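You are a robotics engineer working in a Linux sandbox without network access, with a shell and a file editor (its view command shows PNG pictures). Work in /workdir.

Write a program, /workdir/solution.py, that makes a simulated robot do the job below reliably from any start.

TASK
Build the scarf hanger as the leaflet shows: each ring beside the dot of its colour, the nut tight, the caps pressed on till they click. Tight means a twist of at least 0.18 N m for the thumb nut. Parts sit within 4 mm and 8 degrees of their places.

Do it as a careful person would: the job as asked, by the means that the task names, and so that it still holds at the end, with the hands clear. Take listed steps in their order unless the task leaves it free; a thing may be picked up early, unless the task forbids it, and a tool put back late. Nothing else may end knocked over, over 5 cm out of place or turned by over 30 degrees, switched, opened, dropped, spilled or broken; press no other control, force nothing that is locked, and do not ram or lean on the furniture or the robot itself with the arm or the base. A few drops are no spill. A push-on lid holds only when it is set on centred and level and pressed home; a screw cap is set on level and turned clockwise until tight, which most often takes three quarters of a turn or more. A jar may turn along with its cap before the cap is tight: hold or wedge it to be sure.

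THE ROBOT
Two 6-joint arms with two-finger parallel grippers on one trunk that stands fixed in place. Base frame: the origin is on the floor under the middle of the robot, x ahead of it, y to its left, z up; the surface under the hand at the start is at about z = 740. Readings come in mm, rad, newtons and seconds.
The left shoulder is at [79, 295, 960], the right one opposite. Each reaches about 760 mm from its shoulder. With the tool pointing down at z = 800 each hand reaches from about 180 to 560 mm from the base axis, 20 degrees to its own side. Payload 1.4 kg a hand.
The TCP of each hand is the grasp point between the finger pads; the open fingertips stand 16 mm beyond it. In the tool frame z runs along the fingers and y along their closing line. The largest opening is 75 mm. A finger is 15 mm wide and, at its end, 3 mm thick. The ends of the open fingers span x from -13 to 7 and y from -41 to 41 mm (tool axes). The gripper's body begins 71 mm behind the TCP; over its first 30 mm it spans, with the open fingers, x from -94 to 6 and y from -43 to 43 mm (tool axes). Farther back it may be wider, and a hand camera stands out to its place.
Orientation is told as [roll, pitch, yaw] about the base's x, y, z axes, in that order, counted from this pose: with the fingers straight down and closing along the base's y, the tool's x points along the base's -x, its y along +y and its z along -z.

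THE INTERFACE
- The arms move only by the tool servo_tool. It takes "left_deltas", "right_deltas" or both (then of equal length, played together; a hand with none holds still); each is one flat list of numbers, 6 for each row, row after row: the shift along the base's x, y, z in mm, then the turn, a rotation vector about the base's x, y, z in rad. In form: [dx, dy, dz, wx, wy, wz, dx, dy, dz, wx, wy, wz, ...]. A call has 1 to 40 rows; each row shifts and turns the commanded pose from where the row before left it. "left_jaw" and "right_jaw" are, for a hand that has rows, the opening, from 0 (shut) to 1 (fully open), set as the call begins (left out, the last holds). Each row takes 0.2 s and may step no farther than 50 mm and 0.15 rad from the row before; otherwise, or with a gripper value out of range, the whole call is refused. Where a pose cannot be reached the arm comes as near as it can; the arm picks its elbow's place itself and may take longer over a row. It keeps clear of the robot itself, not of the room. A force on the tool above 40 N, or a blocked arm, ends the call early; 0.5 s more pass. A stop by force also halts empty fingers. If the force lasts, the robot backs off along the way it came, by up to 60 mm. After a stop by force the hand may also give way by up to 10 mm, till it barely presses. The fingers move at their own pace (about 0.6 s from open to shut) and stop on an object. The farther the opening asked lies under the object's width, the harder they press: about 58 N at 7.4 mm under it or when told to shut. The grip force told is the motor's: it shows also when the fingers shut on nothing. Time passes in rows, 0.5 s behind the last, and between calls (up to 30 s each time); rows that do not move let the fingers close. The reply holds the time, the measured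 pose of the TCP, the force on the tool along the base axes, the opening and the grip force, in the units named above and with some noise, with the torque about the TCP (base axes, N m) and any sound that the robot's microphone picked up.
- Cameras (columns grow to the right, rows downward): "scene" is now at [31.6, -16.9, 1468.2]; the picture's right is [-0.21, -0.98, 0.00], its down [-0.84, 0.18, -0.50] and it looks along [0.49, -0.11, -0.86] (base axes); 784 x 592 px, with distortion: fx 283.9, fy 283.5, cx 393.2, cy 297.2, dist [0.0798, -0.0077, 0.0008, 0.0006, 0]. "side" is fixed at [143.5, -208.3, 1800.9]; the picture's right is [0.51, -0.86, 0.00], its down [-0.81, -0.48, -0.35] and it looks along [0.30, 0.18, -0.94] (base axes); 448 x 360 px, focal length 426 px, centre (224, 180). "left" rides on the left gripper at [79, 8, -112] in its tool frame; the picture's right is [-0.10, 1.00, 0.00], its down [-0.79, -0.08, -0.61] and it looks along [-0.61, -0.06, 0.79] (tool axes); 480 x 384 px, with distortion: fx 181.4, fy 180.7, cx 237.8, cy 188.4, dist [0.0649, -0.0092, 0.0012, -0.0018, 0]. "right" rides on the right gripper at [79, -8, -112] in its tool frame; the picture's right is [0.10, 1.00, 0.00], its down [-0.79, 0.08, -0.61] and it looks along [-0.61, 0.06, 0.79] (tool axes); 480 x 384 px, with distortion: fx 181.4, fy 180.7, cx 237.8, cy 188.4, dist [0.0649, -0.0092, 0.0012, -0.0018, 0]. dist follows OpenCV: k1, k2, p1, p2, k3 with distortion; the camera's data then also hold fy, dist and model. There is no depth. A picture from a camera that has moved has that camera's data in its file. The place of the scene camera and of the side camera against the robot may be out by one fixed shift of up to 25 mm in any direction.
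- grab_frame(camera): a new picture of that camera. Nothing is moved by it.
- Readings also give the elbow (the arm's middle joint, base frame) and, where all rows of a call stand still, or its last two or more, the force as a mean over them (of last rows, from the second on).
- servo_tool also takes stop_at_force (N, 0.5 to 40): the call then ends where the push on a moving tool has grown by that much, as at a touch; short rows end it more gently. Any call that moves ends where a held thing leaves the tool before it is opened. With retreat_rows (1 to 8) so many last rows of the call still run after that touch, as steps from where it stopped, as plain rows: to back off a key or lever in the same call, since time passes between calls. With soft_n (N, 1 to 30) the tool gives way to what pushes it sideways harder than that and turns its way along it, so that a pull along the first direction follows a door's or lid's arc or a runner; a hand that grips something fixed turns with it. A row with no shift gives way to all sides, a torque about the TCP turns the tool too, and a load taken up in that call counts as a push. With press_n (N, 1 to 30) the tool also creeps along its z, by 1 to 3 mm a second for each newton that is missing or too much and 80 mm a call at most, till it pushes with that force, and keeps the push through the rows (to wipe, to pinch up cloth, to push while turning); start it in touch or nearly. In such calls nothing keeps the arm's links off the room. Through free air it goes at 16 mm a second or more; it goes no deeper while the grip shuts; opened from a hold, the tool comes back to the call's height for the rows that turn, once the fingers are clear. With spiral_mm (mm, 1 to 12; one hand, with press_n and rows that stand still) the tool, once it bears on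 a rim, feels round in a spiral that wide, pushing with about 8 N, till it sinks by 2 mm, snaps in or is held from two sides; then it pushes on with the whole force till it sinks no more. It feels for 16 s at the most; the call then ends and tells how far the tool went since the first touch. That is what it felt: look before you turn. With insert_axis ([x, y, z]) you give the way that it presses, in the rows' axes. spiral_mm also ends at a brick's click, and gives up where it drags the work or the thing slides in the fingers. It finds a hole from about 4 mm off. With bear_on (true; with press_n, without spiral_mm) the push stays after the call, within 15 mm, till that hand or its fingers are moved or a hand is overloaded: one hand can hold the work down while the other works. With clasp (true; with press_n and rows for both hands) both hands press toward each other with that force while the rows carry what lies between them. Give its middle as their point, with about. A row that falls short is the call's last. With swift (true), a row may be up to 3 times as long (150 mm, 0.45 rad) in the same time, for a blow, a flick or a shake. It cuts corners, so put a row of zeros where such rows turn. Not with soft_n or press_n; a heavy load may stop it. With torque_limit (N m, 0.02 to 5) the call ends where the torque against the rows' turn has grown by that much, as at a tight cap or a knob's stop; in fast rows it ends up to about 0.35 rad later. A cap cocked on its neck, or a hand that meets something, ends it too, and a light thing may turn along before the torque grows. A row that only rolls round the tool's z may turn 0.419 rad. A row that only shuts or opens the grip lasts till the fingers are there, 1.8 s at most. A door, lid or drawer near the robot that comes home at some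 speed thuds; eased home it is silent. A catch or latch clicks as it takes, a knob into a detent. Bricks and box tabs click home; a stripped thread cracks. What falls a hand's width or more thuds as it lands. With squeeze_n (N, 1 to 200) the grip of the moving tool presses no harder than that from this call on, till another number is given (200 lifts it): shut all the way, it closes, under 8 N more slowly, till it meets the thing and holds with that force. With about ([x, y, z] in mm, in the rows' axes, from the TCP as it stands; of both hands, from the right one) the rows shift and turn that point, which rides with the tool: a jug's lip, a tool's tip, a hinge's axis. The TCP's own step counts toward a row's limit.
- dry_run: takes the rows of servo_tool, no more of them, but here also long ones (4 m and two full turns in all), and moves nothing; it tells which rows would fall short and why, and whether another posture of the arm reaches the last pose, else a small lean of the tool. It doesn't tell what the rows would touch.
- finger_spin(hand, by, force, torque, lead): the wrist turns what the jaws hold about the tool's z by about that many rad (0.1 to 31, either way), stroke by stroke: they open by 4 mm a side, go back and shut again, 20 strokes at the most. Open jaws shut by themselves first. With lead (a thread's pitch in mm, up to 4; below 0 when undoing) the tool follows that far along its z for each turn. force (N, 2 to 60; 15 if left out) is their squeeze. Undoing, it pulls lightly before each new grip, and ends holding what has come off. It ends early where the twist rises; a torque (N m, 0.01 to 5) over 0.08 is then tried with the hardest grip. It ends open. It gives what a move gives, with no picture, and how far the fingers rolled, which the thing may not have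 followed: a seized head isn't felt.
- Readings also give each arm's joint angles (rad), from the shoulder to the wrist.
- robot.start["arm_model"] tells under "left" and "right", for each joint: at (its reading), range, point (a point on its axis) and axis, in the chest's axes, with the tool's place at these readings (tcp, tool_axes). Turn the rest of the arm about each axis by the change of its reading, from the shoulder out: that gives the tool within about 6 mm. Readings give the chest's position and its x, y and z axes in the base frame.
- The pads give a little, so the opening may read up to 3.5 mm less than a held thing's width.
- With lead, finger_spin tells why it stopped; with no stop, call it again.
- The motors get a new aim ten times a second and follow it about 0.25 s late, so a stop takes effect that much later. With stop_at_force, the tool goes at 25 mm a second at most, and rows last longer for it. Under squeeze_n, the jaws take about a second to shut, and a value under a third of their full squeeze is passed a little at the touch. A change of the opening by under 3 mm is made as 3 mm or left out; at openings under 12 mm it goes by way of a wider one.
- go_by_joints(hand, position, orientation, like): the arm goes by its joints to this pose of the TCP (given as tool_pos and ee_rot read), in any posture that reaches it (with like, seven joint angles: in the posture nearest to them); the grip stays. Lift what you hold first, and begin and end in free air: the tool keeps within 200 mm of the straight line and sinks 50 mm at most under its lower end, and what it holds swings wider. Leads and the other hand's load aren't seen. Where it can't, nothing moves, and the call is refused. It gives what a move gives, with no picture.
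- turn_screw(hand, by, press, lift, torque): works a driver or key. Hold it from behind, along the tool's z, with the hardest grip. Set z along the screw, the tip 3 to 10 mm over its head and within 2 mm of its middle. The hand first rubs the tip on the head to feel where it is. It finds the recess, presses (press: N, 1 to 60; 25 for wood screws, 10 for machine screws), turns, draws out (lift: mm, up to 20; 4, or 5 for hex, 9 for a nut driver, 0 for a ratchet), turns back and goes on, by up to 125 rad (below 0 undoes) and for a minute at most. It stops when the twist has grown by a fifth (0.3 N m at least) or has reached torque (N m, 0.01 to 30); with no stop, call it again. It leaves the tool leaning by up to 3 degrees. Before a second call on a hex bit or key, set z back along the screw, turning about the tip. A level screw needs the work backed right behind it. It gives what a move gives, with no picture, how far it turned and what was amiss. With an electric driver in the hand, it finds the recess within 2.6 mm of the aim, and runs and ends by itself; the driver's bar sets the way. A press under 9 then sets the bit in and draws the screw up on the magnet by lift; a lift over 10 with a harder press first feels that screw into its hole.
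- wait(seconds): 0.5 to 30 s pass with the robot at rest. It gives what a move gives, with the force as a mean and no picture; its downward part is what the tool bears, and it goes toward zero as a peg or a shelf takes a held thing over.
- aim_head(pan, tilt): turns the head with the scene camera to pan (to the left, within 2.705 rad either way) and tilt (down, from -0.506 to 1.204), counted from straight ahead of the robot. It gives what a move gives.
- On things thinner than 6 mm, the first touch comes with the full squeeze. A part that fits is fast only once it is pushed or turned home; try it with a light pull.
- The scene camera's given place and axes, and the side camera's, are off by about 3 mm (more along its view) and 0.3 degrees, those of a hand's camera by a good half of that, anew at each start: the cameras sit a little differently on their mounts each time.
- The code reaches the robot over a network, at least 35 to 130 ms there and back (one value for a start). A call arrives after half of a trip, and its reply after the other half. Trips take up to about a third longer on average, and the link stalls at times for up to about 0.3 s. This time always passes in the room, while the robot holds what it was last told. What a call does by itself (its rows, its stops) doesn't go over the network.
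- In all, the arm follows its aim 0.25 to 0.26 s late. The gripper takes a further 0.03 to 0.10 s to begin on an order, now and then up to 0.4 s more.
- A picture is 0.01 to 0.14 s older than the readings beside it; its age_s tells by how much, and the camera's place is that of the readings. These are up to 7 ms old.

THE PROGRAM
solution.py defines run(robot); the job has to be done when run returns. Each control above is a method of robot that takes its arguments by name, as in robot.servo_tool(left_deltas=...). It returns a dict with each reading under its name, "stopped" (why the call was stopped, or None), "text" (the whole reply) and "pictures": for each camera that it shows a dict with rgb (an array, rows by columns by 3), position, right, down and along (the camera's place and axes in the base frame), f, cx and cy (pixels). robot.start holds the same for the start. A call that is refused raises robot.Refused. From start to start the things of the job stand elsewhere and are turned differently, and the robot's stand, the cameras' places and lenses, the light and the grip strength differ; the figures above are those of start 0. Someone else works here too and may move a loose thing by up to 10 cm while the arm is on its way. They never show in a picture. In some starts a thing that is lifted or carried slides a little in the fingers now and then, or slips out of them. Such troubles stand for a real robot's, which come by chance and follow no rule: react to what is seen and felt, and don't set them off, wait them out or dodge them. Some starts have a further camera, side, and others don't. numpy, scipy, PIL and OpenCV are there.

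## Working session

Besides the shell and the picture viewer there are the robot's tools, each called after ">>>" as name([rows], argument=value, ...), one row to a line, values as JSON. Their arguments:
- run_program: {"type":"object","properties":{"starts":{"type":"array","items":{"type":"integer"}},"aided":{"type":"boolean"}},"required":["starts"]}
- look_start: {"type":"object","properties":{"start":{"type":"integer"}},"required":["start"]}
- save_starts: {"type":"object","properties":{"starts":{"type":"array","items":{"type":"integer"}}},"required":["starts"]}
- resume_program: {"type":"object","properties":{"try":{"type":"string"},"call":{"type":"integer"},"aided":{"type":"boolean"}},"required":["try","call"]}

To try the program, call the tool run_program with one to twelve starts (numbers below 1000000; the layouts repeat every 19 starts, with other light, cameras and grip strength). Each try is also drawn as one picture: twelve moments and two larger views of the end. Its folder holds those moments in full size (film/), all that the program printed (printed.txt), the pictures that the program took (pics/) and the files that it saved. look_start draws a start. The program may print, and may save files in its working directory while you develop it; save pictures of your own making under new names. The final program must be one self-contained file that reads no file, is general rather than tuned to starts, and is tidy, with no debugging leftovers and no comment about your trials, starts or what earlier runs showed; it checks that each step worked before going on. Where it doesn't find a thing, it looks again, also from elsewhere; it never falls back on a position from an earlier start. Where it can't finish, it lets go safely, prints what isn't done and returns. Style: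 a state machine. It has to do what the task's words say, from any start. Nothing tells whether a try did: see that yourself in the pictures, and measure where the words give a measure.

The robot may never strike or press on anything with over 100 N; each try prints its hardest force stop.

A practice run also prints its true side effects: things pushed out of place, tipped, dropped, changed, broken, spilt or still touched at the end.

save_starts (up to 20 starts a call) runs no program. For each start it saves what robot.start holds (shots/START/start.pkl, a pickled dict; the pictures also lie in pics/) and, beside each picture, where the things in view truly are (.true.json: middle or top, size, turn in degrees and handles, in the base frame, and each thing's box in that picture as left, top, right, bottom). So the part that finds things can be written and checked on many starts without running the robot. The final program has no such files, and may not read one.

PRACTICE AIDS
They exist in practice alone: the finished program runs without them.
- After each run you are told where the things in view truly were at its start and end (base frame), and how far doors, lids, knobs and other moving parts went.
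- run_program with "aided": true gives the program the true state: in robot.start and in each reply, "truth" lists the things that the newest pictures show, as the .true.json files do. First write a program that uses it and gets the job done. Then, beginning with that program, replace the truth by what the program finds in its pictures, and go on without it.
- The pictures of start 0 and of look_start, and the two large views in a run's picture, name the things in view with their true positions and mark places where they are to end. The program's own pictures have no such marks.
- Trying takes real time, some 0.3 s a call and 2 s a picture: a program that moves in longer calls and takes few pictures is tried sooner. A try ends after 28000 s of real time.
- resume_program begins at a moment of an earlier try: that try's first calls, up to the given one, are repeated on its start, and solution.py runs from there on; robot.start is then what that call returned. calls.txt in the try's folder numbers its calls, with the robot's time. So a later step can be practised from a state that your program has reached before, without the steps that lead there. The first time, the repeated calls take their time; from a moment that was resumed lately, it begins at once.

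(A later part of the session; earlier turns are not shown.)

```bash
cd /workdir; cat src/a_geom.py src/b_view.py src/c_things.py
```

```text
"""Builds the five-ring scarf hanger. Lengths are in mm, angles in rad, poses are 4 x 4 matrices."""
import contextlib
import copy
import enum
import functools
import itertools
import re

import cv2
import numpy as np
from scipy.ndimage import map_coordinates
from scipy.optimize import least_squares, linear_sum_assignment
from scipy.spatial.transform import Rotation

TABLE = 740.0
HANDS = ("left", "right")
UP = np.array([0.0, 0.0, 1.0])
TOOL_DOWN = np.diag([-1.0, 1.0, -1.0])


class Trouble(Exception):
    """A step went wrong in a way that another attempt may mend."""


# ---------------------------------------------------------------- geometry

def turn(axis, angle):
    """Rotation matrices about axis 0, 1 or 2."""
    angle = np.asarray(angle, float)
    i, j = (axis + 1) % 3, (axis + 2) % 3
    R = np.zeros(angle.shape + (3, 3))
    R[..., axis, axis] = 1
    R[..., i, i] = R[..., j, j] = np.cos(angle)
    R[..., j, i] = np.sin(angle)
    R[..., i, j] = -np.sin(angle)
    return R


def pose(R, p):
    p = np.asarray(p, float)
    T = np.zeros(np.broadcast_shapes(R.shape[:-2], p.shape[:-1]) + (4, 4))
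    T[..., :3, :3], T[..., :3, 3], T[..., 3, 3] = R, p, 1
    return T


def flat(x, y, yaw=0.0, z=TABLE):
    """The pose of a thing that lies level."""
    return pose(turn(2, yaw), np.stack(np.broadcast_arrays(x, y, z), -1))


def yaw_of(T):
    return np.arctan2(T[..., 1, 0], T[..., 0, 0])


def levelled(T, z=TABLE):
    return flat(T[0, 3], T[1, 3], yaw_of(T), z)


def raised(T, height):
    T = T.copy()
    T[..., 2, 3] += height
    return T


def carry(T, points):
    """Points of T's frame in the outer frame."""
    return np.asarray(points, float) @ np.swapaxes(T[..., :3, :3], -1, -2) + T[..., None, :3, 3]


def nudged(T, step):
    """T shifted by step[:3] and turned about its own origin by step[3:], in the outer frame's axes."""
    step = np.asarray(step, float)
    return pose(Rotation.from_rotvec(step[..., 3:6]).as_matrix() @ T[..., :3, :3], T[..., :3, 3] + step[..., :3])


def gap(A, B):
    """The step that nudges B onto A."""
    spin = Rotation.from_matrix(A[..., :3, :3] @ np.swapaxes(B[..., :3, :3], -1, -2)).as_rotvec()
    return np.concatenate([A[..., :3, 3] - B[..., :3, 3], spin], -1)


def wrapped(angle):
    return (angle + np.pi) % (2 * np.pi) - np.pi


inv = np.linalg.inv
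norm = np.linalg.norm


# ---------------------------------------------------------------- kinematics

ARM_BASE = {"left": np.array([60.0, 300.0, 960.0]), "right": np.array([60.0, -300.0, 960.0])}
LINKS = np.array([[20, 0, 0], [0, 0, 264], [245, 0, 60], [0, 0, -74], [0, 0, 0], [-44, 0, -166.3]])
JOINT_AXES = (2, 1, 1, 1, 0, 2)
STRAIGHT_ELBOW = -np.arctan2(LINKS[2, 0], LINKS[2, 2])
JOINT_LOW = np.array([-2.0, -1.0, -1.5, -3.0, -1.4, -1.95])
JOINT_HIGH = np.array([2.0, 1.9, 1.38, -0.12, 1.4, 1.95])


def forward(hand, joints):
    """The tool's pose and the ends of the links, for any array of joint angles."""
    R, p, ends = np.eye(3), ARM_BASE[hand], []
    for i, axis in enumerate(JOINT_AXES):
        R = R @ turn(axis, joints[..., i])
        p = p + R @ LINKS[i]
        ends.append(p)
    return pose(R @ TOOL_DOWN, p), np.stack(ends, -2)


def inverse(hand, T):
    """Joint angles for any array of tool poses; beyond its reach the elbow comes out straight."""
    wrist = T[..., :3, 3] + T[..., :3, :3] @ LINKS[5] - ARM_BASE[hand]
    swing = np.arctan2(wrist[..., 1], wrist[..., 0])
    M = turn(2, -swing) @ T[..., :3, :3] @ TOOL_DOWN
    pitch = np.arctan2(M[..., 0, 2], M[..., 2, 2])
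    out = np.hypot(wrist[..., 0], wrist[..., 1]) - LINKS[0, 0] - LINKS[3, 2] * np.sin(pitch)
    up = wrist[..., 2] - LINKS[3, 2] * np.cos(pitch)
    upper, fore, span = norm(LINKS[1]), norm(LINKS[2]), np.hypot(out, up)
    shoulder = np.arctan2(out, up) - np.arccos(np.clip((upper**2 + span**2 - fore**2) / (2 * upper * span), -1, 1))
    elbow = np.arccos(np.clip((span**2 - upper**2 - fore**2) / (2 * upper * fore), -1, 1))
    elbow = elbow + STRAIGHT_ELBOW
    return np.stack([swing, shoulder, elbow, pitch - shoulder - elbow,
                     np.arcsin(np.clip(-M[..., 1, 2], -1, 1)), np.arctan2(M[..., 1, 0], M[..., 1, 1])], -1)


def joint_room(joints):
    """How far the joints are from their nearest limit, or the arm from the end of its reach."""
    reach = 0.8 * np.maximum(joints[..., 2] - STRAIGHT_ELBOW, 0) ** 2 - 0.05
    return np.minimum(np.minimum(joints - JOINT_LOW, JOINT_HIGH - joints).min(-1), reach)


def body_room(hand, points):
    """How far each set of a hand's points keeps from the robot's deck and from the foot of its arm."""
    deck = np.max([points[..., 0] - 178, np.abs(points[..., 1]) - 498, points[..., 2] - 883], 0)
    return np.minimum(deck, norm(points[..., :2] - ARM_BASE[hand][:2], axis=-1) - 78).min(-1)


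# A stance is (x, y, height, yaw, pitch): where the fingertips are, how high above the table they end,
# and how the hand is turned about the vertical and leans about its closing line, which stays level.
TIP = np.array([0.5, 0.0, 13.0])


def tool_at(stance):
    x, y, height, yaw, pitch = np.moveaxis(np.asarray(stance, float), -1, 0)
    R = turn(2, yaw) @ turn(1, -pitch) @ TOOL_DOWN
    z = TABLE + height + 3.0 * np.cos(pitch) + 4.5 * np.abs(np.sin(pitch))
    return pose(R, np.stack([x, y, z], -1) - R @ TIP)


def stance_of(tool):
    yaw = np.arctan2(-tool[0, 1], tool[1, 1])
    lean = turn(2, -yaw) @ tool[:3, 2]
    stance = np.r_[carry(tool, [TIP])[0, :2], 0, yaw, np.arctan2(lean[0], -lean[2])]
    stance[2] = tool[2, 3] - tool_at(stance)[2, 3]
    return stance


def at_height(stance, height):
    stance = np.array(stance, float)
    stance[..., 2] = height
    return stance


# The hand's shape in the tool's frame; a finger's y counts from its pad.
FINGER = np.array([[-3, 0, 15.5], [4, 0, 15.5], [-3, 3, 15.5], [4, 3, 15.5], [-10, 0, 7], [6, 0, 7], [-10, 4.5, 7],
                   [6, 4.5, 7], [-24, 7, -9], [6, 7, -9], [-42, 18, -30], [8, 18, -30], [-60, 0, -50],
                   [9, 27, -56], [-90, 27, -66]])
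BODY = np.array([(x, y * half, z) for z, half, xs in ((-70, 45, (-95, -44, 9)), (-100, 38, (-92, -44, 4)),
                                                      (-130, 34, (-78, -44, -10)), (-160, 36, (-80, -44, -8)))
                 for x in xs for y in (-1, 0, 1)])
CAMERA_BOX = np.array([(x, y, z) for x, z in ((60, -110), (97, -97), (112, -117), (80, -145)) for y in (-26, 0, 26)])
PALM = np.vstack([BODY, CAMERA_BOX])
FINGER_EDGE = np.array([[-25.6, 37.72, -8.92], [-19.6, 37.41, -1.92], [-13.6, 37.3, 5.08], [-8.6, 37.37, 11.08],
                        [-3.6, 37.81, 17.08], [4.46, 38.8, 18.12], [5.4, 40.91, 14.26], [5.4, 41.97, 8.07],
                        [5.4, 43.07, 1.89], [5.4, 44.15, -4.3]])
FINGER_EDGE_NORMALS = np.array([[0, -1, 0]] * 5 + [[0.8, 0, 0.6]] + [[0, 0.9, 0.4]] * 4)
MIRROR = np.array([1, -1, 1])
WIDE_OPEN = 75.0


# The far end of the forearm, the wrist, and its motor that sticks out, from the middle of the wrist.
WRIST = np.array([(92, y, z) for y, z in ((-30, 0), (30, 0), (-20, -24), (20, -24), (0, 30))]
                 + [(x, y, z) for x, z in ((45, -30), (0, 0), (30, 74)) for y in (-40, 0, 40)])


def fingers(width):
    finger = FINGER + (0, width / 2, 0)
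    return np.array([finger, finger * MIRROR])


# ---------------------------------------------------------------- pictures

class View:
    """A picture with its lens and the best known pose of its camera."""

    def __init__(self, picture):
        self.rgb = np.asarray(picture["rgb"], np.float32)
        u, _, v = np.linalg.svd(np.array([picture["right"], picture["down"], picture["along"]], float).T)
        self.pose = pose(u @ v, picture["position"])
        self.focal = np.array([picture["f"], picture.get("fy", picture["f"])])
        self.centre = np.array([picture["cx"], picture["cy"]])
        self.dist = np.array(picture.get("dist", np.zeros(5)), float)
        self.hidden = np.zeros(self.rgb.shape[:2], np.uint8)

    def within(self, frame):
        """The same view in another frame."""
        view = copy.copy(self)
        view.pose = inv(frame) @ self.pose
        return view

    def project(self, points):
        c = (np.asarray(points, float) - self.pose[:3, 3]) @ self.pose[:3, :3]
        depth = np.maximum(c[..., 2], np.maximum(0.45 * np.hypot(c[..., 0], c[..., 1]), 1e-6))
        x, y = c[..., 0] / depth, c[..., 1] / depth
        k1, k2, p1, p2 = self.dist[:4]
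        r = x * x + y * y
        g = 1 + k1 * r + k2 * r * r
        bent = [x * g + 2 * p1 * x * y + p2 * (r + 2 * x * x), y * g + p1 * (r + 2 * y * y) + 2 * p2 * x * y]
        return np.stack(bent, -1) * self.focal + self.centre

    def shows(self, pixels, border=3):
        """Which pixels lie in the picture and are not hidden."""
        rows, cols = self.hidden.shape
        u, v = np.round(pixels[..., 0]).astype(int), np.round(pixels[..., 1]).astype(int)
        inside = (u >= border) & (u < cols - border) & (v >= border) & (v < rows - border)
        return inside & (self.hidden[v.clip(0, rows - 1), u.clip(0, cols - 1)] == 0)

    def hide(self, points, margin=2):
        """Marks what lies behind the convex hull of these points."""
        sight = points - self.pose[:3, 3]
        points = points[sight @ self.pose[:3, 2] > 0.2 * norm(sight, axis=1)]
        if len(points):
            hull = cv2.convexHull(np.round(self.project(points)).astype(np.int32))
            cv2.fillConvexPoly(self.hidden, hull, 1)
            cv2.polylines(self.hidden, [hull], True, 1, 2 * margin + 1)

    def balance(self, table_points):
        """Scales the colours so that the bare table at these points comes out as (1, 1, 1)."""
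        pixels = self.project(table_points)
        pixels = pixels[self.shows(pixels)]
        colours = 1 + (self.colours(pixels) if len(pixels) > 30 else self.rgb[self.hidden == 0][::17])
        usual = np.median(colours, 0)
        for _ in range(3):
            apart = np.abs(np.log(colours / usual)).max(1)
            usual = np.median(colours[apart <= max(0.25, np.quantile(apart, 0.2))], 0)
        self.rgb = self.rgb / usual.astype(np.float32)

    def colours(self, pixels):
        at = [pixels[..., 1], pixels[..., 0]]
        return np.stack([map_coordinates(self.rgb[..., k], at, order=1, mode="nearest") for k in range(3)], -1)


# An outline has one row for each sample of an edge: its place (x, y), its outward normal (2), the
# wall that stands on it (foot z, top z, rounding at the foot, rounding at the top) and the tint (3)
# that grows from the outside to the inside, or ANY_TINT where any change of colour will do.
ANY_TINT = np.zeros(3)


def contrast(change, tints):
    """How much a change of colour, from the outside to the inside, looks like an edge."""
    return np.where(np.any(tints, -1), (change * tints).sum(-1), 0.6 * norm(change, axis=-1))


def line(a, b, count, wall, tint=ANY_TINT):
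    """Samples along a straight edge that has the thing on its left."""
    a, b = np.array(a, float), np.array(b, float)
    along = (b - a) / norm(b - a)
    places = a + (b - a) * ((np.arange(count) + 0.5) / count)[:, None]
    return np.c_[places, np.tile(np.r_[along[1], -along[0], wall, tint], (count, 1))]


def arc(centre, radius, count, wall, tint=ANY_TINT, span=(0, 360), hollow=False):
    """Samples along a round edge; a hollow one has the thing on its outside."""
    angles = np.radians(span[0] + (span[1] - span[0]) * (np.arange(count) + 0.5) / count)
    out = np.c_[np.cos(angles), np.sin(angles)]
    return np.c_[centre + radius * out, -out if hollow else out, np.tile(np.r_[wall, tint], (count, 1))]


def mark(z):
    """The wall of a flat mark or of a sharp rim."""
    return z, z, 0, 0


def silhouette(outline, T, eye):
    """The points of an outline that bound the thing as seen from eye, and their outward normals."""
    local_eye = carry(inv(T), [eye])[0]
    out = np.c_[outline[:, 2:4], np.zeros(len(outline))]
    foot, top, foot_round, top_round = outline[:, 4:8].T
    points = np.c_[outline[:, :2], top]
    normals = np.cross(np.cross(UP, out), local_eye - points)
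    normals /= norm(normals, axis=1, keepdims=True)
    far = normals[:, 2] > 0
    points[:, 2] = np.where(far, top - top_round, foot + foot_round)
    points += np.where(far, top_round, foot_round)[:, None] * (normals - out)
    return carry(T, points), normals @ T[:3, :3].T


def find_edges(view, points, normals, tints, reach):
    """Seeks each edge within reach pixels across its expected place. Gives which were in view, how far
    off each was found, how strong it was, and the pixels that it shifts for each mm of the point."""
    pixels = view.project(points)
    slopes = np.stack([view.project(points + 0.1 * axis) - pixels for axis in np.eye(3)], -1) / 0.1
    along = np.einsum("nij,nj->ni", slopes, np.cross(normals, points - view.pose[:3, 3]))
    along /= norm(along, axis=1, keepdims=True) + 1e-9
    across = along[:, ::-1] * [1, -1]
    across *= np.sign(np.einsum("ni,nij,nj->n", across, slopes, normals))[:, None]
    half = 2 if reach < 4 else 4
    steps = 0.5 * np.arange(-int(2 * reach) - half - 1, int(2 * reach) + half + 2)
    grid = pixels[:, None, None] + across[:, None, None] * steps[:, None, None]
    grid = grid + along[:, None, None] * np.array([[-0.9], [0], [0.9]])
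    profile = cv2.GaussianBlur(view.colours(grid).mean(2), (5, 1), 1.0, borderType=cv2.BORDER_REPLICATE)
    drop, steps = contrast(profile[:, :-2 * half] - profile[:, 2 * half:], tints[:, None]), steps[half:-half]
    best = np.argmax(drop[:, 1:-1] * np.exp(-0.5 * (steps[1:-1] / reach) ** 2), 1) + 1
    before, peak, after = (drop[np.arange(len(best)), best + k] for k in (-1, 0, 1))
    offsets = steps[best] + 0.25 * np.clip((before - after) / np.minimum(before - 2 * peak + after, -1e-9), -2, 2)
    strength = np.where((peak >= before) & (peak >= after), peak, 0)
    return view.shows(pixels), offsets, strength, np.einsum("ni,nij->nj", across, slopes)


class Fit:
    """An outline fitted to the edges in a picture, from an expected pose with the given spread.

    The seventh unknown is the swelling of the outline by blur, in pixels."""
    EDGE_NOISE, SWELL, FAINT = 0.35, 0.25, 0.03

    def __init__(self, view, outline, expected, spread, reaches=(6, 4, 2.5, 1.5, 1.5), begin=None):
        self.pose, self.swell = expected if begin is None else begin, 0.0
        prior = np.diag(np.r_[spread, self.SWELL] ** -2.0)
        for reach in reaches:
            points, normals = silhouette(outline, self.pose, view.pose[:3, 3])
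            self.seen, offsets, strength, slopes = find_edges(view, points, normals, outline[:, 8:], reach)
            found = self.seen & (strength > self.FAINT)
            J = np.c_[slopes, np.cross(points - self.pose[:3, 3], slopes), np.ones(len(points))]
            pull = prior @ np.r_[gap(expected, self.pose), 0]
            noise, step = max(self.EDGE_NOISE, reach / 5), np.r_[np.zeros(6), self.swell]
            for scale in (3, 1.5, 1, 1, 1):
< truncated 62 characters >sets - J @ step) ** 2)
                self.information = (J.T * weights) @ J
                step = np.linalg.solve(self.information + prior, J.T @ (weights * offsets) + pull)
            self.pose, self.swell = nudged(self.pose, step), step[6]
        self.misses = offsets - J @ step
        self.agree = found & (np.abs(self.misses) < 0.8)
        self.count = int(self.agree.sum())
        self.share = self.count / max(self.seen.sum(), 1)
        self.score = np.minimum(strength[self.agree] / 0.2, 1).sum() - np.sum((gap(self.pose, expected) / spread) ** 2) / 2


def best_fit(view, outline, expected, spread, tries=6):
    """The best of the fits that begin at the likeliest of many poses, as edges lead only from near by."""
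    eye = view.pose[:3, 3]
    points, normals = silhouette(outline, expected, eye)
    across = 1.7 * normals * norm(points - eye, axis=1, keepdims=True) / view.focal[0]
    steps = 1.3 * np.random.default_rng(0).normal(size=(200000 // len(outline), 6))
    moves = nudged(expected, steps * spread) @ inv(expected)
    smooth, sides = cv2.GaussianBlur(view.rgb, (0, 0), 0.7), []
    for side in (-1, 1):
        pixels = view.project(carry(moves, points + side * across))
        u, v = np.moveaxis(np.round(pixels).astype(int) * view.shows(pixels)[..., None], -1, 0)
        sides.append(np.where(u[..., None] > 0, smooth[v, u], np.nan))
    scores = np.nansum(np.clip(contrast(sides[0] - sides[1], outline[:, 8:]) / 0.2, -0.3, 1), 1) - (steps ** 2).sum(1) / 2
    begins = [expected, *(moves[np.argsort(-scores)[:3 * tries:3]] @ expected)]
    return max((Fit(view, outline, expected, spread, (3, 2, 1.5, 1.5), begin) for begin in begins),
               key=lambda fit: fit.score)


# ---------------------------------------------------------------- the things

# The bar's frame: x along it, y toward the hook. A part's frame stands under its hole.
BAR_TOP, TAB_FOOT, PEG_TOP, STUD_TOP = 11.0, 7.4, 19.1, 30.6
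PEG_XS, PEG_Y, STUD_Y = (-156.0, -78.0, 0.0, 78.0, 156.0), -25.3, 18.25
DOT_SHIFT, DOT_Y, DOT_RADIUS = 19.5, -24.35, 7.3
RING_MIDDLE, RING_OUT, RING_IN = np.array([0.0, -43.5]), 28.9, 23.6
BOW_MIDDLE, BOW_OUT, BOW_IN = np.array([0.0, 68.0]), 28.6, 20.8
NECK_MIDDLE = np.array([11.8, 46.0])
DISC_TOP = 9.0
LEAFLET_WIDTH, LEAFLET_HEIGHT, LEAFLET_DEPTH, LEAFLET_LEAN = 420.0, 305.0, 115.0, 0.227
TABLE_SIZE = np.array([395.0, 934.0])

DARKER, LIGHTER = -np.ones(3) / 3, np.ones(3) / 3
# A hue is log(red / green) and log(blue / green), against the table.
COLOURS = {"pink": (0.36, 0.21), "orange": (0.43, -0.51), "green": (-0.42, -0.35), "blue": (-0.33, 0.47),
           "purple": (0.25, 0.58)}
WOOD, BROWN, BRASS = (0.12, -0.21), (0.35, -0.24), (0.19, -0.87)


def tint_of(hue, ground=(0, 0)):
    """The weights that are blind to a hue in light and shade alike, and fall with the ground's colour."""
    tint = np.linalg.pinv(np.exp([[hue[0], 0, hue[1]], [ground[0], 0, ground[1]]])) @ [0, -1]
    return tint / norm(tint)


def disc_points(centre, radius, count=16):
    return arc(centre, radius, count, mark(0))[:, :2]


def box_points(x0, x1, y0, y1):
    return np.array([[x0, y0], [x1, y0], [x1, y1], [x0, y1]], float)


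class Kind:
    """What is known of a kind of thing: its rim, the marks on it, the convex pieces that it covers,
    and its colour as (hue, how much lighter than its surroundings)."""

    def __init__(self, name, height, rim, marks, pieces, hue=None, light=0.0, is_round=False):
        self.name, self.height, self.rim, self.pieces = name, height, np.vstack(rim), pieces
        self.outline = np.vstack([self.rim] + marks)
        self.hue, self.light, self.is_round = hue, light, is_round
        self.middle = np.r_[(self.rim[:, :2].min(0) + self.rim[:, :2].max(0)) / 2, 0]


def hole(radius, z):
    return arc((0, 0), radius, 24, mark(z), hollow=True)


def make_ring(colour):
    rim = [arc(RING_MIDDLE, RING_OUT, 44, (0, 11, 3.5, 1.2), span=(120, 420)),
           arc(RING_MIDDLE, RING_IN, 36, (9, 11, 2.3, 2.3), span=(120, 420), hollow=True),
           line((9.2, -13), (9.2, 9), 8, mark(11)), line((8, 10.1), (-8, 10.1), 6, mark(11)),
           line((-9.2, 9), (-9.2, -13), 8, mark(11))]
    pieces = [disc_points(RING_MIDDLE, RING_OUT), box_points(-9, 9, -16, 10)]
    return Kind(colour + " ring", 11.0, rim, [hole(3.2, 11)], pieces, COLOURS[colour])


def make_hook():
    wall, tab = (0, 11, 2.8, 1.5), (TAB_FOOT, 11, 0, 0)
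    rim = [arc(BOW_MIDDLE, BOW_OUT, 44, wall, DARKER, (-25, 185)),
           arc(BOW_MIDDLE, BOW_IN, 32, wall, DARKER, (-25, 185), hollow=True),
           line((8.9, 38.1), (19.9, 48.1), 6, wall, DARKER), line((14.7, 53.9), (3.7, 43.9), 6, wall, DARKER),
           line((9, -9), (9, 27), 12, tab), line((-8, -10.2), (8, -10.2), 6, tab), line((-9, 27), (-9, -9), 12, tab)]
    pieces = [disc_points(BOW_MIDDLE, BOW_OUT), box_points(-9, 9, -10, 44)]
    return Kind("hook", 11.0, rim, [hole(3.2, 11)], pieces, light=-0.7)


def make_bar():
    top, wood = mark(BAR_TOP), (0.5, 0.3, -0.1)
    stretches = ((-190, -168), (-144, -90), (-66, -12), (12, 66), (90, 144), (168, 190))
    rim = [line((a, -37.5), (b, -37.5), (b - a) // 6, top, wood) for a, b in stretches]
    rim += [line((200, -29), (200, -14), 5, top, wood), line((-200, -14), (-200, -29), 5, top, wood),
            line((188, -2.4), (37, 34.6), 24, top, wood), line((-37, 34.6), (-188, -2.4), 24, top, wood),
            line((21, 37.5), (12, 37.5), 2, top, wood), line((-12, 37.5), (-21, 37.5), 2, top, wood)]
    marks = []
    for x, mouth, end in [(x, -37.5, -13.75) for x in PEG_XS] + [(0, 37.5, 5.0)]:
        s = np.sign(end - mouth)
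        marks += [line((x - 9.7 * s, mouth + 2 * s), (x - 9.7 * s, end - 2 * s), 5, top, LIGHTER),
                  line((x - 7.7 * s, end), (x + 7.7 * s, end), 4, top, LIGHTER),
                  line((x + 9.7 * s, end - 2 * s), (x + 9.7 * s, mouth + 2 * s), 5, top, LIGHTER)]
    body = np.array([[-200, -37.5], [200, -37.5], [200, -5.4], [25, 37.5], [-25, 37.5], [-200, -5.4]])
    return Kind("bar", BAR_TOP, rim, marks, [body], WOOD)


def make_leaflet_face():
    w, h = LEAFLET_WIDTH / 2, LEAFLET_HEIGHT
    return np.vstack([line((-w, 0), (w, 0), 30, mark(0), LIGHTER), line((w, 0), (w, h), 16, mark(0), LIGHTER),
                      line((w, h), (-w, h), 16, mark(0), LIGHTER), line((-w, h), (-w, 0), 16, mark(0), LIGHTER)])


BAR, HOOK = make_bar(), make_hook()
RINGS = {colour: make_ring(colour) for colour in COLOURS}
DISC = Kind("clamp disc", DISC_TOP, [arc((0, 0), 18.0, 40, (0, DISC_TOP, 1.7, 3.0))], [hole(3.1, DISC_TOP)],
            [disc_points((0, 0), 18)], BROWN, is_round=True)
NUT = Kind("thumb nut", 12.6, [arc((0, 0), 13.5, 40, (2.1, 12.6, 1.6, 0.1))],
           [arc((0, 0), 13.5, 40, mark(12.6)), hole(2.8, 12.6)], [disc_points((0, 0), 14)], BRASS, is_round=True)
CAP = Kind("cap", 13.5, [arc((0, 0), 8.6, 32, (10.0, 13.5, 0.4, 4.5))], [arc((0, 0), 8.4, 32, (0, 13.5, 0.6, 4.5))],
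           [disc_points((0, 0), 8.6)], light=0.3, is_round=True)
LEAFLET_FACE = make_leaflet_face()
LEAFLET_UPRIGHT = pose(turn(0, np.pi / 2 - LEAFLET_LEAN), (0, 0, 0))


def hide_thing(view, kind, T, margin=3):
    for piece in kind.pieces:
        view.hide(carry(T, np.vstack([np.c_[piece, np.full(len(piece), z)] for z in (0, kind.height)])), margin)


def dot_outline(peg, colour):
    return arc((PEG_XS[peg] + DOT_SHIFT, DOT_Y), DOT_RADIUS, 20, mark(BAR_TOP), tint_of(COLOURS[colour], WOOD))


# ---------------------------------------------------------------- finding things

def log_colours(rgb):
    """Hue as log(red / green) and log(blue / green), and log lightness."""
    r, g, b = np.moveaxis(np.log(np.maximum(rgb, 0) + 0.03), -1, 0)
    return np.stack([r - g, b - g], -1), np.log(np.maximum(rgb.mean(-1), 0) + 0.03)


def hue_likeness(hues, wanted):
    ratio = (hues[..., 0] + 1j * hues[..., 1]) / complex(*wanted)
    return np.clip(np.abs(ratio) / 0.7, 0, 1) * np.exp(-(np.angle(ratio) / 0.4) ** 2)


class TopView:
    """A part of the table, as a view shows it, redrawn from straight above."""
    STEP = 2.0

    def __init__(self, view, low, high, height=8.0):
        self.low = np.array(low, float)
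        x, y = (np.arange(a, b, self.STEP) for a, b in zip(low, high))
        self.places = np.stack(np.meshgrid(x, y, [TABLE + height], indexing="ij"), -1)[:, :, 0]
        pixels = view.project(self.places).astype(np.float32)
        self.valid = view.shows(pixels, border=1)
        smooth = cv2.GaussianBlur(view.rgb, (0, 0), 0.6)
        self.hues, self.light = log_colours(cv2.remap(smooth, pixels[..., 0], pixels[..., 1], cv2.INTER_LINEAR))
        levels = np.clip(np.where(self.valid, self.light, 0) * 60 + 128, 0, 255).astype(np.uint8)
        self.contrast = self.light - (cv2.medianBlur(levels, 25) - 128.0) / 60

    def shows(self, place, radius=14):
        cells = np.round((disc_points(place, radius) - self.low) / self.STEP).astype(int)
        return bool((cells >= 0).all() and (cells < self.valid.shape).all() and self.valid[tuple(cells.T)].all())

    def likeness(self, kind):
        if kind.hue is not None:
            return hue_likeness(self.hues, kind.hue)
        grey = np.exp(-(norm(self.hues - (-0.04, 0.06), axis=-1) / 0.2) ** 4)
        return np.clip(self.contrast / kind.light, 0, 1) * grey

    def matches(self, kind, count=1, yaws=None):
        """The level poses at which the kind's rim fits best, with their scores."""
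        like = np.where(self.valid, self.likeness(kind), np.nan)
        distance = cv2.distanceTransform((~(like > 0.3)).astype(np.uint8), cv2.DIST_L2, 3)
        seeds = distance < np.where(self.valid, 3, 8 if kind.is_round else 25) / self.STEP
        stride = 1 + int(np.sqrt(seeds.sum() / (6000 if kind.is_round else 1500)))
        seeds = np.argwhere(seeds[::stride, ::stride]) * stride
        if yaws is None:
            yaws = np.zeros(1) if kind.is_round else np.radians(np.arange(0, 360, 5))
        rim = kind.rim[::3]
        probes = np.array([rim[:, :2] - 2.8 * rim[:, 2:4], rim[:, :2] + 6.0 * rim[:, 2:4]])
        like = np.pad(like, 110, constant_values=np.nan)
        scores = np.zeros((len(seeds), len(yaws)))
        for k, yaw in enumerate(yaws):
            cells = seeds[:, None, None] + np.round(probes @ turn(2, yaw)[:2, :2].T / self.STEP).astype(int) + 110
            values = like[cells[..., 0], cells[..., 1]]
            shown = np.maximum(np.isfinite(values).sum(-1), [0.75 * len(rim), 1])
            scores[:, k] = (np.nansum(values, -1) / shown) @ [1, -1]
        found = []
        while len(found) < count and scores.size and scores.max() > 0:
            i, k = np.unravel_index(scores.argmax(), scores.shape)
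            found.append((scores[i, k], flat(*(self.low + seeds[i] * self.STEP), yaws[k])))
            scores[norm(seeds - seeds[i], axis=1) * self.STEP < 15] = 0
        return found


def seek_bar(view, outline, expected, spread):
    """Fits the bar where it may lie too far from the expected pose for its edges to lead there."""
    like = hue_likeness(log_colours(cv2.GaussianBlur(view.rgb, (0, 0), 1.0))[0], BAR.hue)
    dots = np.vstack([arc((x + DOT_SHIFT, DOT_Y), DOT_RADIUS, 4, mark(BAR_TOP), hollow=True) for x in PEG_XS])
    rim, chance = np.vstack([BAR.rim[::2], dots]), np.random.default_rng(0)
    steps = chance.normal(size=(4000, 6))
    for width in (14, 11, 8, 6, 5, 4, 3):
        poses, sides = nudged(expected, steps * spread), []
        for side in (-width, np.where(np.arange(len(rim)) < len(rim) - len(dots), width, 4)[:, None]):
            pixels = view.project(carry(poses, np.c_[rim[:, :2] + side * rim[:, 2:4], rim[:, 5]]))
            shown = view.shows(pixels)
            u, v = np.moveaxis(np.round(pixels).astype(int) * shown[..., None], -1, 0)
            sides.append((like[v, u] * shown).sum(1) / (shown.sum(1) + 3))
        best = steps[np.argsort(sides[1] - sides[0] + 0.002 * (steps ** 2).sum(1))[:60]]
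        steps = np.r_[best, chance.multivariate_normal(best.mean(0), 1.6 * np.cov(best.T), 1500)]
    begin = nudged(expected, best[:10].mean(0) * spread)
    fits = [Fit(view, outline, expected, 2 * spread, (5, 4, 3, 2.5, 1.5, 1.5), begin @ flat(x, 0, 0, 0))
            for x in (0, -8, 8, -16, 16)]
    return max(fits, key=lambda fit: fit.count)


def lying_spread(kind, shift=10.0, height=1.0, tilt=0.005):
    return np.array([shift, shift, height, tilt, tilt, 1e-3 if kind.is_round else shift / 40])


def find_leaflet(view, low, high):
    """The pose of the middle of the leaflet's foot, with y pointing behind it."""
    light = log_colours(cv2.GaussianBlur(view.rgb, (0, 0), 1.0))[1]
    rim = LEAFLET_FACE[::2]
    probes = [carry(LEAFLET_UPRIGHT, np.c_[rim[:, :2] + k * rim[:, 2:4], np.zeros(len(rim))]) for k in (-6, 7)]
    x, y, yaw = np.meshgrid(np.arange(low[0], high[0], 8), np.arange(low[1], high[1], 8),
                            np.radians(np.arange(-116, -63, 2)))
    poses = flat(x.ravel(), y.ravel(), yaw.ravel())
    scores = []
    for some in np.array_split(poses, 20):
        inside, outside = (np.round(view.project(carry(some, p))).astype(int) for p in probes)
        inside, outside = (light[p[..., 1].clip(0, light.shape[0] - 1), p[..., 0].clip(0, light.shape[1] - 1)]
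                           for p in (inside, outside))
        scores.append((np.clip(inside - outside, -0.25, 0.25) + np.clip(inside, -0.5, 0.3)).mean(1))
    best = poses[np.concatenate(scores).argmax()]
    fit = Fit(view, LEAFLET_FACE, best @ LEAFLET_UPRIGHT, [20, 20, 2, 0.02, 0.02, 0.1])
    return levelled(fit.pose @ inv(LEAFLET_UPRIGHT)) if fit.share > 0.4 else None


def find_table(view, bar):
    """The corners of the table's top: the rectangle of its size round the bar that has most of its colour."""
    top = TopView(view, bar[:2, 3] - (380, 750), bar[:2, 3] + (200, 750), height=0)
    x, y = top.places[:, 0, 0], top.places[0, :, 1]
    colours = np.dstack([top.hues / 0.1, top.light / 0.6])

    def foreign(strips):
        return np.minimum(norm(np.median(strips, 0), axis=-1) ** 2, 1)

    beside_bar = np.abs(np.abs(y - bar[1, 3]) - 280) < 80
    front = x[np.argmax(np.cumsum(foreign(colours[x < bar[0, 3]].swapaxes(0, 1)[beside_bar]) - 0.7))]
    across = foreign(colours[(x > front + 15) & (x < front + 200)])
    right = y[np.argmin(np.convolve(across, np.ones(int(TABLE_SIZE[1] / top.STEP)), "valid"))]
    return np.array([front, right]), (front, right) + TABLE_SIZE


def read_dots(view, bar):
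    """The colour of the dot beside each peg."""
    hues = []
    for x in PEG_XS:
        patch = np.c_[disc_points((x + DOT_SHIFT, DOT_Y), 2.5), np.full(16, BAR_TOP)]
        hues.append(np.median(log_colours(view.colours(view.project(carry(bar, patch))))[0], 0))
    likeness = np.array([hue_likeness(np.array(hues), hue) for hue in COLOURS.values()]).T
    pegs, colours = linear_sum_assignment(likeness, maximize=True)
    return [list(COLOURS)[k] for k in colours] if likeness[pegs, colours].min() > 0.15 else None
```

```bash
cd /workdir; cat src/d_arm.py src/e_bench.py
```

```text
# ---------------------------------------------------------------- the arms

FIRM_PUSH = 30.0


class Calibration:
    """What lies between an arm's readings and its true pose: joint offsets, a shift of the base,
    sag under its own weight, and the seat of the camera on the hand."""
    SPREAD = np.r_[[0.012] * 3, [0.04] * 3, [20.0, 20.0, 8.0], [0.004, 0.004, 0.006], [2.0] * 3, [0.004] * 3]
    SAG = np.array([0.005, 0.002, 0.004])

    def __init__(self, hand, mount):
        self.hand, self.mount = hand, mount
        self.values = np.zeros(len(self.SPREAD))
        self.sightings, self.done = [], False

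    def true_tool(self, reading):
        joints = inverse(self.hand, reading)
        out = norm(forward(self.hand, joints)[1][..., :2] - ARM_BASE[self.hand][:2], axis=-1)
        levers = (out[..., 3:].mean(-1, keepdims=True) - out[..., :3]) / [300, 200, 50]
        joints = joints + self.values[:6]
        joints[..., 1:4] += (self.values[9:12] + self.SAG) * levers
        T = forward(self.hand, joints)[0]
        T[..., :3, 3] += self.values[6:9]
        return T

    def reading_for(self, tool):
        reading = tool
        for _ in range(6):
            reading = nudged(reading, gap(tool, self.true_tool(reading)))
        return reading

    def joints_for(self, tools):
        """About the joint readings at which the tool truly has these poses."""
        return inverse(self.hand, tools - pose(np.zeros((3, 3)), self.values[6:9])) - self.values[:6]

    def camera(self):
        """The camera's pose in the tool's frame."""
        return self.mount @ nudged(np.eye(4), self.values[12:])

    def add(self, reading, view, fit, bar):
        """Learns from a view of the bar, whose pose is known, and of the wide open fingers."""
        weak = np.diag([1e-4] * 3 + [1.0] * 3 + [Fit.SWELL ** -2])
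        doubt = inv(fit.information + weak)[:6, :6] + np.diag([0.3] * 3 + [0.0015] * 3) ** 2
        tool = self.true_tool(reading)
        points = carry(tool, np.vstack([FINGER_EDGE, FINGER_EDGE * MIRROR]))
        normals = np.vstack([FINGER_EDGE_NORMALS, FINGER_EDGE_NORMALS * MIRROR]) @ tool[:3, :3].T
        reach = 2.5 if len(self.sightings) > 1 else 6
        _, offsets, strength, slopes = find_edges(view, points, normals, np.tile(DARKER, (len(points), 1)), reach)
        clear = strength > 0.1
        finger_slopes = slopes @ view.pose[:3, :3] * clear[:, None]
        finger_places = (finger_slopes * carry(inv(view.pose), points)).sum(1) + offsets * clear
        self.sightings.append((reading, inv(view.pose) @ fit.pose, bar, np.linalg.cholesky(inv(doubt)).T,
                               finger_slopes, finger_places))
        return self.solve()

    def solve(self):
        """Fits the values to all sightings, and tells how badly the worst one agrees."""
        readings, seen, bars, weights, finger_slopes, finger_places = map(np.array, zip(*self.sightings))

        def bar_misses():
            return np.einsum("nij,nj->ni", weights, gap(self.true_tool(readings) @ self.camera() @ seen, bars))

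        def misses(scaled):
            self.values = scaled * self.SPREAD
            edge = carry(inv(self.camera()), np.vstack([FINGER_EDGE, FINGER_EDGE * MIRROR]))
            finger_misses = ((finger_slopes * edge).sum(-1) - finger_places).ravel() / 0.5
            return np.r_[bar_misses().ravel(), finger_misses / (1 + finger_misses ** 2) ** 0.3, scaled]

        misses(least_squares(misses, self.values / self.SPREAD, max_nfev=30).x)
        return norm(bar_misses(), axis=1).max()


class Arm:
    """One arm, moved by true poses."""
    ROW, GRAIN = np.array([40.0, 0.14]), np.array([0.1] * 3 + [0.001] * 3)
    RUN_UP = np.array([0.012, 0, 0, 0, 0.014, 0.014])

    def __init__(self, robot, hand):
        self.robot, self.hand, self.peer, self.clicks = robot, hand, None, 0
        self.read(robot.start)
        self.command = self.reading
        self.lens = View(robot.start["pictures"][hand])
        self.calibration = Calibration(hand, inv(self.reading) @ self.lens.pose)

    def read(self, reply):
        self.reply = reply
        turned = Rotation.from_euler("xyz", reply[self.hand + "_ee_rot"]).as_matrix()
        self.reading = pose(turned @ TOOL_DOWN, reply[self.hand + "_tool_pos"])
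        self.width = reply[self.hand + "_grip_width"]
        self.clicks += bool(re.search("heard.*(click|snap)", reply["text"]))

    @property
    def tool(self):
        return self.calibration.true_tool(self.reading)

    @property
    def stance(self):
        return stance_of(self.tool)

    @property
    def push(self):
        """How hard the tool bears down."""
        return self.reply.get(self.hand + "_mean force", self.reply[self.hand + "_ft_force"])[2]

    @property
    def twist(self):
        """How hard the tool turns clockwise, seen from above."""
        return self.reply[self.hand + "_torque"][2]

    def servo(self, commands=(), rest=1, width=None, pace=1.0, **options):
        """Runs through the commanded poses and rests for some rows. Tells why it was stopped, if it was."""
        rows = []
        for command in commands:
            step = gap(command, self.command)
            for left in range(int(np.max([norm(step[:3]), norm(step[3:])] / (pace * self.ROW))) + 1, 0, -1):
                rows.append(np.round(gap(command, self.command) / left / self.GRAIN) * self.GRAIN)
                self.command = nudged(self.command, rows[-1])
        rows += [np.zeros(6)] * rest
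        if width is not None:
            options[self.hand + "_jaw"] = float(np.clip(width / WIDE_OPEN, 0, 1))
        for first in range(0, len(rows), 40):
            options[self.hand + "_deltas"] = np.ravel(rows[first:first + 40]).tolist()
            reply = self.robot.servo_tool(**options)
            self.read(reply)
            self.peer.read(reply)
            if reply["stopped"]:
                self.peer.command = self.peer.reading
            if reply["stopped"] or "out of reach" in reply["text"]:
                self.command = self.reading
                break
        return self.reply["stopped"]

    def move(self, tools, **options):
        """Goes through free air. The joints that gravity does not load have play, so they always arrive
        from the same side."""
        *way, goal = self.calibration.reading_for(np.array(tools))
        run_up = forward(self.hand, inverse(self.hand, goal) + self.RUN_UP)[0]
        if self.servo(way + [run_up] * 3 + [goal], **options):
            raise Trouble(f"the {self.hand} arm was stopped: {self.reply['stopped']}")
        lag = gap(self.command, self.reading)
        note("  lag", lag[:3], np.degrees(lag[3:]))
        if norm(lag[:3]) > 8 or norm(lag[3:]) > 0.035:
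            self.command = self.reading

    def shift(self, step, **options):
        """Moves on by a small true step from where the tool is."""
        goal = self.calibration.reading_for(nudged(self.tool, step))
        return self.servo([nudged(self.command, gap(goal, self.reading))], **options)

    def rise(self, height, pace=0.25, **options):
        return self.shift([0, 0, height, 0, 0, 0], pace=pace, **options)

    def approach(self, tool, heights):
        """Sinks toward a pose by stages, making up at each for what friction has held back."""
        self.move([raised(tool, heights[0])])
        for height in heights[1:]:
            self.shift(gap(raised(tool, height), self.tool) * [0.9, 0.9, 1, 0.5, 0.5, 0.5], pace=0.12)
        if norm(gap(tool, self.tool)[:2]) > 5:
            raise Trouble(f"the {self.hand} hand does not get to its place")

    def touch_down(self, expected):
        """Sinks until something holds the tool up, about so far below. Tells the tool's height there."""
        self.rise(-expected - 3, pace=0.08, rest=2)
        for _ in range(7):
            before = self.tool[2, 3]
            self.rise(-2, rest=2)
            note("  touch", self.stance[2], self.reply[self.hand + "_mean force"])
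            if before - self.tool[2, 3] < 0.7:
                return self.tool[2, 3]
        raise Trouble(f"the {self.hand} hand met nothing below it")

    def press_home(self):
        """Bears down ever harder until there is a click. Tells whether there was one."""
        clicks = self.clicks
        for _ in range(14):
            stopped = self.rise(-5, pace=0.08, rest=2)
            note("  press", self.stance[2], self.push, self.reading[2, 3] - self.command[2, 3])
            if self.clicks > clicks or stopped or self.push > FIRM_PUSH:
                break
        return self.clicks > clicks

    def rise_to(self, z):
        """Comes up to a height from touching down, when the command lies some way below."""
        for _ in range(6):
            if z - self.tool[2, 3] < 0.6:
                break
            self.withdraw(max(z - self.tool[2, 3], 1.5))

    def withdraw(self, height):
        """Rises so far, however hard it has been pressing."""
        self.rise(height + max(self.reading[2, 3] - self.command[2, 3] - 2, 0))

    def turn_about(self, place, angles, **options):
        """Turns the commanded pose to and fro about the vertical through a place."""
        axis, tool = flat(*place[:2]), self.calibration.true_tool(self.command)
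        angles = np.concatenate([np.linspace(a, b, int(abs(b - a) / 0.12) + 2)[1:] for a, b in zip([0, *angles], angles)])
        return self.servo(self.calibration.reading_for(axis @ flat(0, 0, angles, 0) @ inv(axis) @ tool), **options)

    def rub(self, shift, radius):
        """Slides sideways by a shift, then round in a spiral of a radius and back, bearing down a little more."""
        spiral = np.linspace(0, radius, 29)[1:, None] * turn(2, np.linspace(0, 6 * np.pi, 28))[:, :2, 0]
        way = np.r_[np.linspace((0, 0), shift, 6)[1:], shift + spiral, np.linspace(shift + spiral[-1], shift, 4)[1:]]
        steps = np.c_[way, np.linspace(0, -1.5, len(way)), np.zeros((len(way), 3))]
        return self.servo(nudged(self.command, steps), rest=2)

    def masked(self, view, tool, width):
        """The view as if taken from a tool pose, with the hand itself hidden."""
        view.pose = tool @ self.calibration.camera()
        view.hidden[:] = 0
        for finger in fingers(width):
            view.hide(carry(tool, finger + (0, 0, 2)), margin=3)
        view.hide(carry(tool, BODY), margin=8)
        return view

    def look(self):
        return self.masked(View(self.robot.grab_frame(camera=self.hand)["pictures"][self.hand]), self.tool, self.width)


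# ---------------------------------------------------------------- the bench

TIGHT, ROOMY, WIDE = -8, 8, 34
NO_LOAD = np.zeros((0, 3))


class Obstacles:
    """The heights above the table that the hands and what they hold must stay over."""
    LOW, STEP = np.array([-200.0, -1100.0]), 2.0

    def __init__(self, heights=None):
        self.heights = np.zeros((650, 1100), np.float32) if heights is None else heights.copy()

    def add(self, corners, height, margin):
        corners = (corners[:, None, :2] + disc_points((0, 0), margin + 1, 8)).reshape(-1, 2)
        cells = np.round((corners - self.LOW) / self.STEP).astype(np.int32)[:, ::-1]
        mask = cv2.fillConvexPoly(np.zeros(self.heights.shape, np.uint8), cv2.convexHull(cells), 1)
        np.maximum(self.heights, height, out=self.heights, where=mask > 0)

    def add_thing(self, kind, T, margin=2.5):
        for piece in kind.pieces:
            self.add(carry(T, np.c_[piece, np.zeros(len(piece))]), T[2, 3] - TABLE + kind.height + 1.5, margin)

    def clear(self, points):
        """Whether all points of each set are in free air."""
        cells = np.round((points[..., :2] - self.LOW) / self.STEP).astype(int)
        heights = self.heights[cells[..., 0].clip(0, 649), cells[..., 1].clip(0, 1099)]
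        return (points[..., 2] - TABLE >= heights).all(-1)

    def allow(self, arm, stances, width, load=NO_LOAD, room=0.0):
        """Which stances the arm can take without touching anything; load is in the tool's frame."""
        tools = tool_at(stances)
        joints = arm.calibration.joints_for(tools)
        allowed = (joint_room(joints) > room) & (np.abs(stances[..., 3]) < 3.05)
        joints, hand = joints[allowed], np.vstack([*fingers(width), PALM])
        bare_tools, ends = forward(arm.hand, joints)
        ends = ends + (tools[allowed] - bare_tools)[:, None, :3, 3]
        wrists = pose(turn(2, joints[:, 0]) @ turn(1, joints[:, 1:4].sum(1)), ends[:, 3])
        forearms = (ends[:, 1:2] + 2 * ends[:, 2:3]) / 3 + [[0, -45, 0], [0, 45, 0], [0, 0, -45]]
        points = np.concatenate([carry(tools[allowed], np.vstack([hand, load])), carry(wrists, WRIST), forearms], 1)
        allowed[allowed] = self.clear(points) & (body_room(arm.hand, carry(bare_tools, hand)) > 100 * room)
        return allowed


def between(a, b, count):
    return a[..., None, :] + (b - a)[..., None, :] * np.linspace(0, 1, count + 1)[1:, None]


def slide(start, goal, count=12):
    """Poses on the straight way from one pose to another."""
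    return nudged(start, np.linspace(0, 1, count)[:, None] * gap(goal, start))


def bar_apart(A, B):
    """About how far the ends of the bar lie apart in two poses."""
    return norm(gap(A, B) * [1, 1, 0, 0, 0, 200], axis=-1)


def effort(a, b):
    return norm((b - a) * [1, 1, 1, 150, 200], axis=-1)


class Part:
    """A part that lies loose."""

    def __init__(self, kind, pose):
        self.kind, self.pose = kind, pose

    @property
    def place(self):
        return carry(self.pose, [self.kind.middle])[0, :2]


class Seat:
    """Where a part belongs, in the bar's frame, and how high over that it meets the tip of its pin."""

    def __init__(self, kind, x, y, z, lift):
        self.kind, self.pose, self.lift = kind, flat(x, y, 0, z), lift
        self.filled = self.checked = self.done = False


def seats_in_order(colours):
    return ([Seat(HOOK, 0, STUD_Y, 0, STUD_TOP - TAB_FOOT), Seat(DISC, 0, STUD_Y, BAR_TOP, STUD_TOP - BAR_TOP),
             Seat(NUT, 0, STUD_Y, BAR_TOP + DISC_TOP, STUD_TOP - BAR_TOP - DISC_TOP)]
            + [Seat(RINGS[colour], x, PEG_Y, 0, PEG_TOP - TAB_FOOT) for x, colour in zip(PEG_XS, colours)]
            + [Seat(CAP, x, PEG_Y, BAR_TOP, PEG_TOP - BAR_TOP) for x in PEG_XS])


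class Bench:
    """Where everything stands, in the frame that the scene camera gives."""

    def __init__(self, bar, colours, low, high, leaflet):
        self.bar, self.colours, self.low, self.high, self.leaflet = bar, colours, low, high, leaflet
        self.bar_outline = np.vstack([BAR.outline] + [dot_outline(*dot) for dot in enumerate(colours)])
        self.parts, self.seats = [], seats_in_order(colours)
        self.fixed = {slack: self.furniture(16 + slack) for slack in (TIGHT, 0, ROOMY, WIDE)}
        x, y = np.meshgrid(np.arange(low[0], high[0], 7), np.arange(low[1], high[1], 7))
        self.bare = np.stack([x.ravel(), y.ravel(), np.full(x.size, TABLE)], -1)

    def furniture(self, margin):
        fixed = Obstacles()
        fixed.add(box_points(self.high[0], 1200, -1200, 1200), 2000, margin)
        fixed.add(box_points(0, 1200, self.high[1] + 110, 1200), 100, margin)
        fixed.add(box_points(0, 1200, -1200, self.low[1] - 150), 100, margin)
        for rise in np.linspace(0, LEAFLET_HEIGHT, 12):
            back = LEAFLET_HEIGHT * LEAFLET_LEAN + 4 if rise else LEAFLET_DEPTH
            slab = box_points(-LEAFLET_WIDTH / 2, LEAFLET_WIDTH / 2, rise * LEAFLET_LEAN, back)
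            fixed.add(carry(self.leaflet, np.c_[slab, np.zeros(4)]), rise + margin + 10, margin)
        return fixed

    def seated(self):
        return [(seat.kind, self.bar @ seat.pose) for seat in self.seats if seat.filled]

    def things(self, without=None):
        return self.seated() + [(part.kind, part.pose) for part in self.parts if part is not without]

    def reserved(self, site):
        """The room that the hanger needs on the table: at its site, and for the bar's way there."""
        zone = Obstacles()
        for seat in self.seats:
            if not seat.filled and not seat.kind.is_round:
                zone.add_thing(seat.kind, site @ seat.pose, 12)
        for x in () if self.seats[2].done else (-185, 185):
            zone.add(carry(site, np.c_[box_points(x - 10, x + 10, -52, 14), np.zeros(4)]), BAR_TOP, 6)
        for T in slide(self.bar, site) if site is not self.bar else []:
            for kind, seat in [(BAR, np.eye(4))] + [(seat.kind, seat.pose) for seat in self.seats if seat.filled]:
                zone.add_thing(kind, T @ seat, 12)
        return zone

    def obstacles(self, without=None, slack=0):
        """What is in the way, with so much slack beyond the usual margins."""
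        obstacles = Obstacles(self.fixed[slack].heights)
        if without is not BAR:
            obstacles.add_thing(BAR, self.bar, 1.0 + slack / 4)
            for x, y, top in [(x, PEG_Y, PEG_TOP) for x in PEG_XS] + [(0, STUD_Y, STUD_TOP)]:
                obstacles.add(carry(self.bar, [[x, y, 0]]), top + 1.5, 3)
        for kind, T in self.things(without):
            obstacles.add_thing(kind, T, 2.5 + slack / 4)
        return obstacles

    def fit_bar(self, view, held=()):
        """The bar's fit in a view, near its known pose and leaving out what parts cover."""
        hidden = view.hidden.copy()
        for kind, T in self.things() + list(held):
            hide_thing(view, kind, T, 2)
        fit = best_fit(view, self.bar_outline, self.bar, np.array([3, 3, 1.5, 0.005, 0.005, 0.015]), 2)
        if fit.share < 0.65:
            wider = seek_bar(view, self.bar_outline, self.bar, np.array([10, 10, 1, 0.003, 0.003, 0.06]))
            fit = max(fit, wider, key=lambda fit: fit.count)
        note("bar", fit, view)
        view.hidden = hidden
        return fit

    def hide_leaflet(self, view):
        for low, high in zip(np.linspace(-0.5, 0.5, 5), np.linspace(-0.25, 0.5, 4)):
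            x, y = np.meshgrid(np.linspace(low, high, 4) * LEAFLET_WIDTH, np.linspace(0, LEAFLET_HEIGHT, 8))
            view.hide(carry(self.leaflet @ LEAFLET_UPRIGHT, np.c_[x.ravel(), y.ravel(), np.zeros(x.size)]))

    def prepared(self, view):
        self.hide_leaflet(view)
        view.balance(self.bare)
        return view

    def overhang(self, points):
        """How far each set of points reaches beyond the table's edges."""
        return np.maximum(self.low - points[..., :2], points[..., :2] - self.high).max((-1, -2))

    def route(self, arm, obstacles, goal, width, load):
        """Stances that lead to the goal, straight or by way of one or two others. A load stays over the table."""
        start = arm.stance

        def passable(a, b):
            stances = between(*np.broadcast_arrays(a, b), int(effort(a, b).max() / 14) + 2)[..., :-1, :]
            free = obstacles.allow(arm, stances, width, load, room=-0.03)
            if len(load):
                free &= stances[..., 0] > min(self.low[0] + 15, start[0] - 1, goal[0] - 1)
            return free.all(-1)

        corners = [] if passable(start[None], goal)[0] else None
        chance = np.random.default_rng(0)
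        for height in (goal[2], goal[2] + 40, goal[2] + 120):
            if corners is not None:
                break
            ends = np.array([start, goal])
            vias = chance.uniform(ends.min(0) - (180, 80, 0, 0.4, 0.2), ends.max(0) + (20, 80, 0, 0.4, 0.2), (400, 5))
            vias[:, 2] = np.maximum(vias[:, 2], height)
            vias = vias[obstacles.allow(arm, vias, width, load, room=0.05)][:120]
            if not len(vias):
                continue
            firsts, lasts = vias[passable(start, vias)], vias[passable(vias, goal)]
            pairs = np.array([(a, b) for a in firsts for b in lasts]).reshape(-1, 2, 5)
            lengths = effort(start, pairs[:, 0]) + effort(pairs[:, 0], pairs[:, 1]) + effort(pairs[:, 1], goal)
            for some in np.array_split(pairs[np.argsort(lengths)][:400], 10):
                good = some[passable(some[:, 0], some[:, 1])] if len(some) else some
                if len(good):
                    corners = list(good[0])
                    break
        if corners is None:
            return None
        stances = []
        for a, b in zip([start] + corners, corners + [goal]):
            stances += list(between(a, b, int(effort(a, b) / 20) + 1))
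        return np.array(stances)
```

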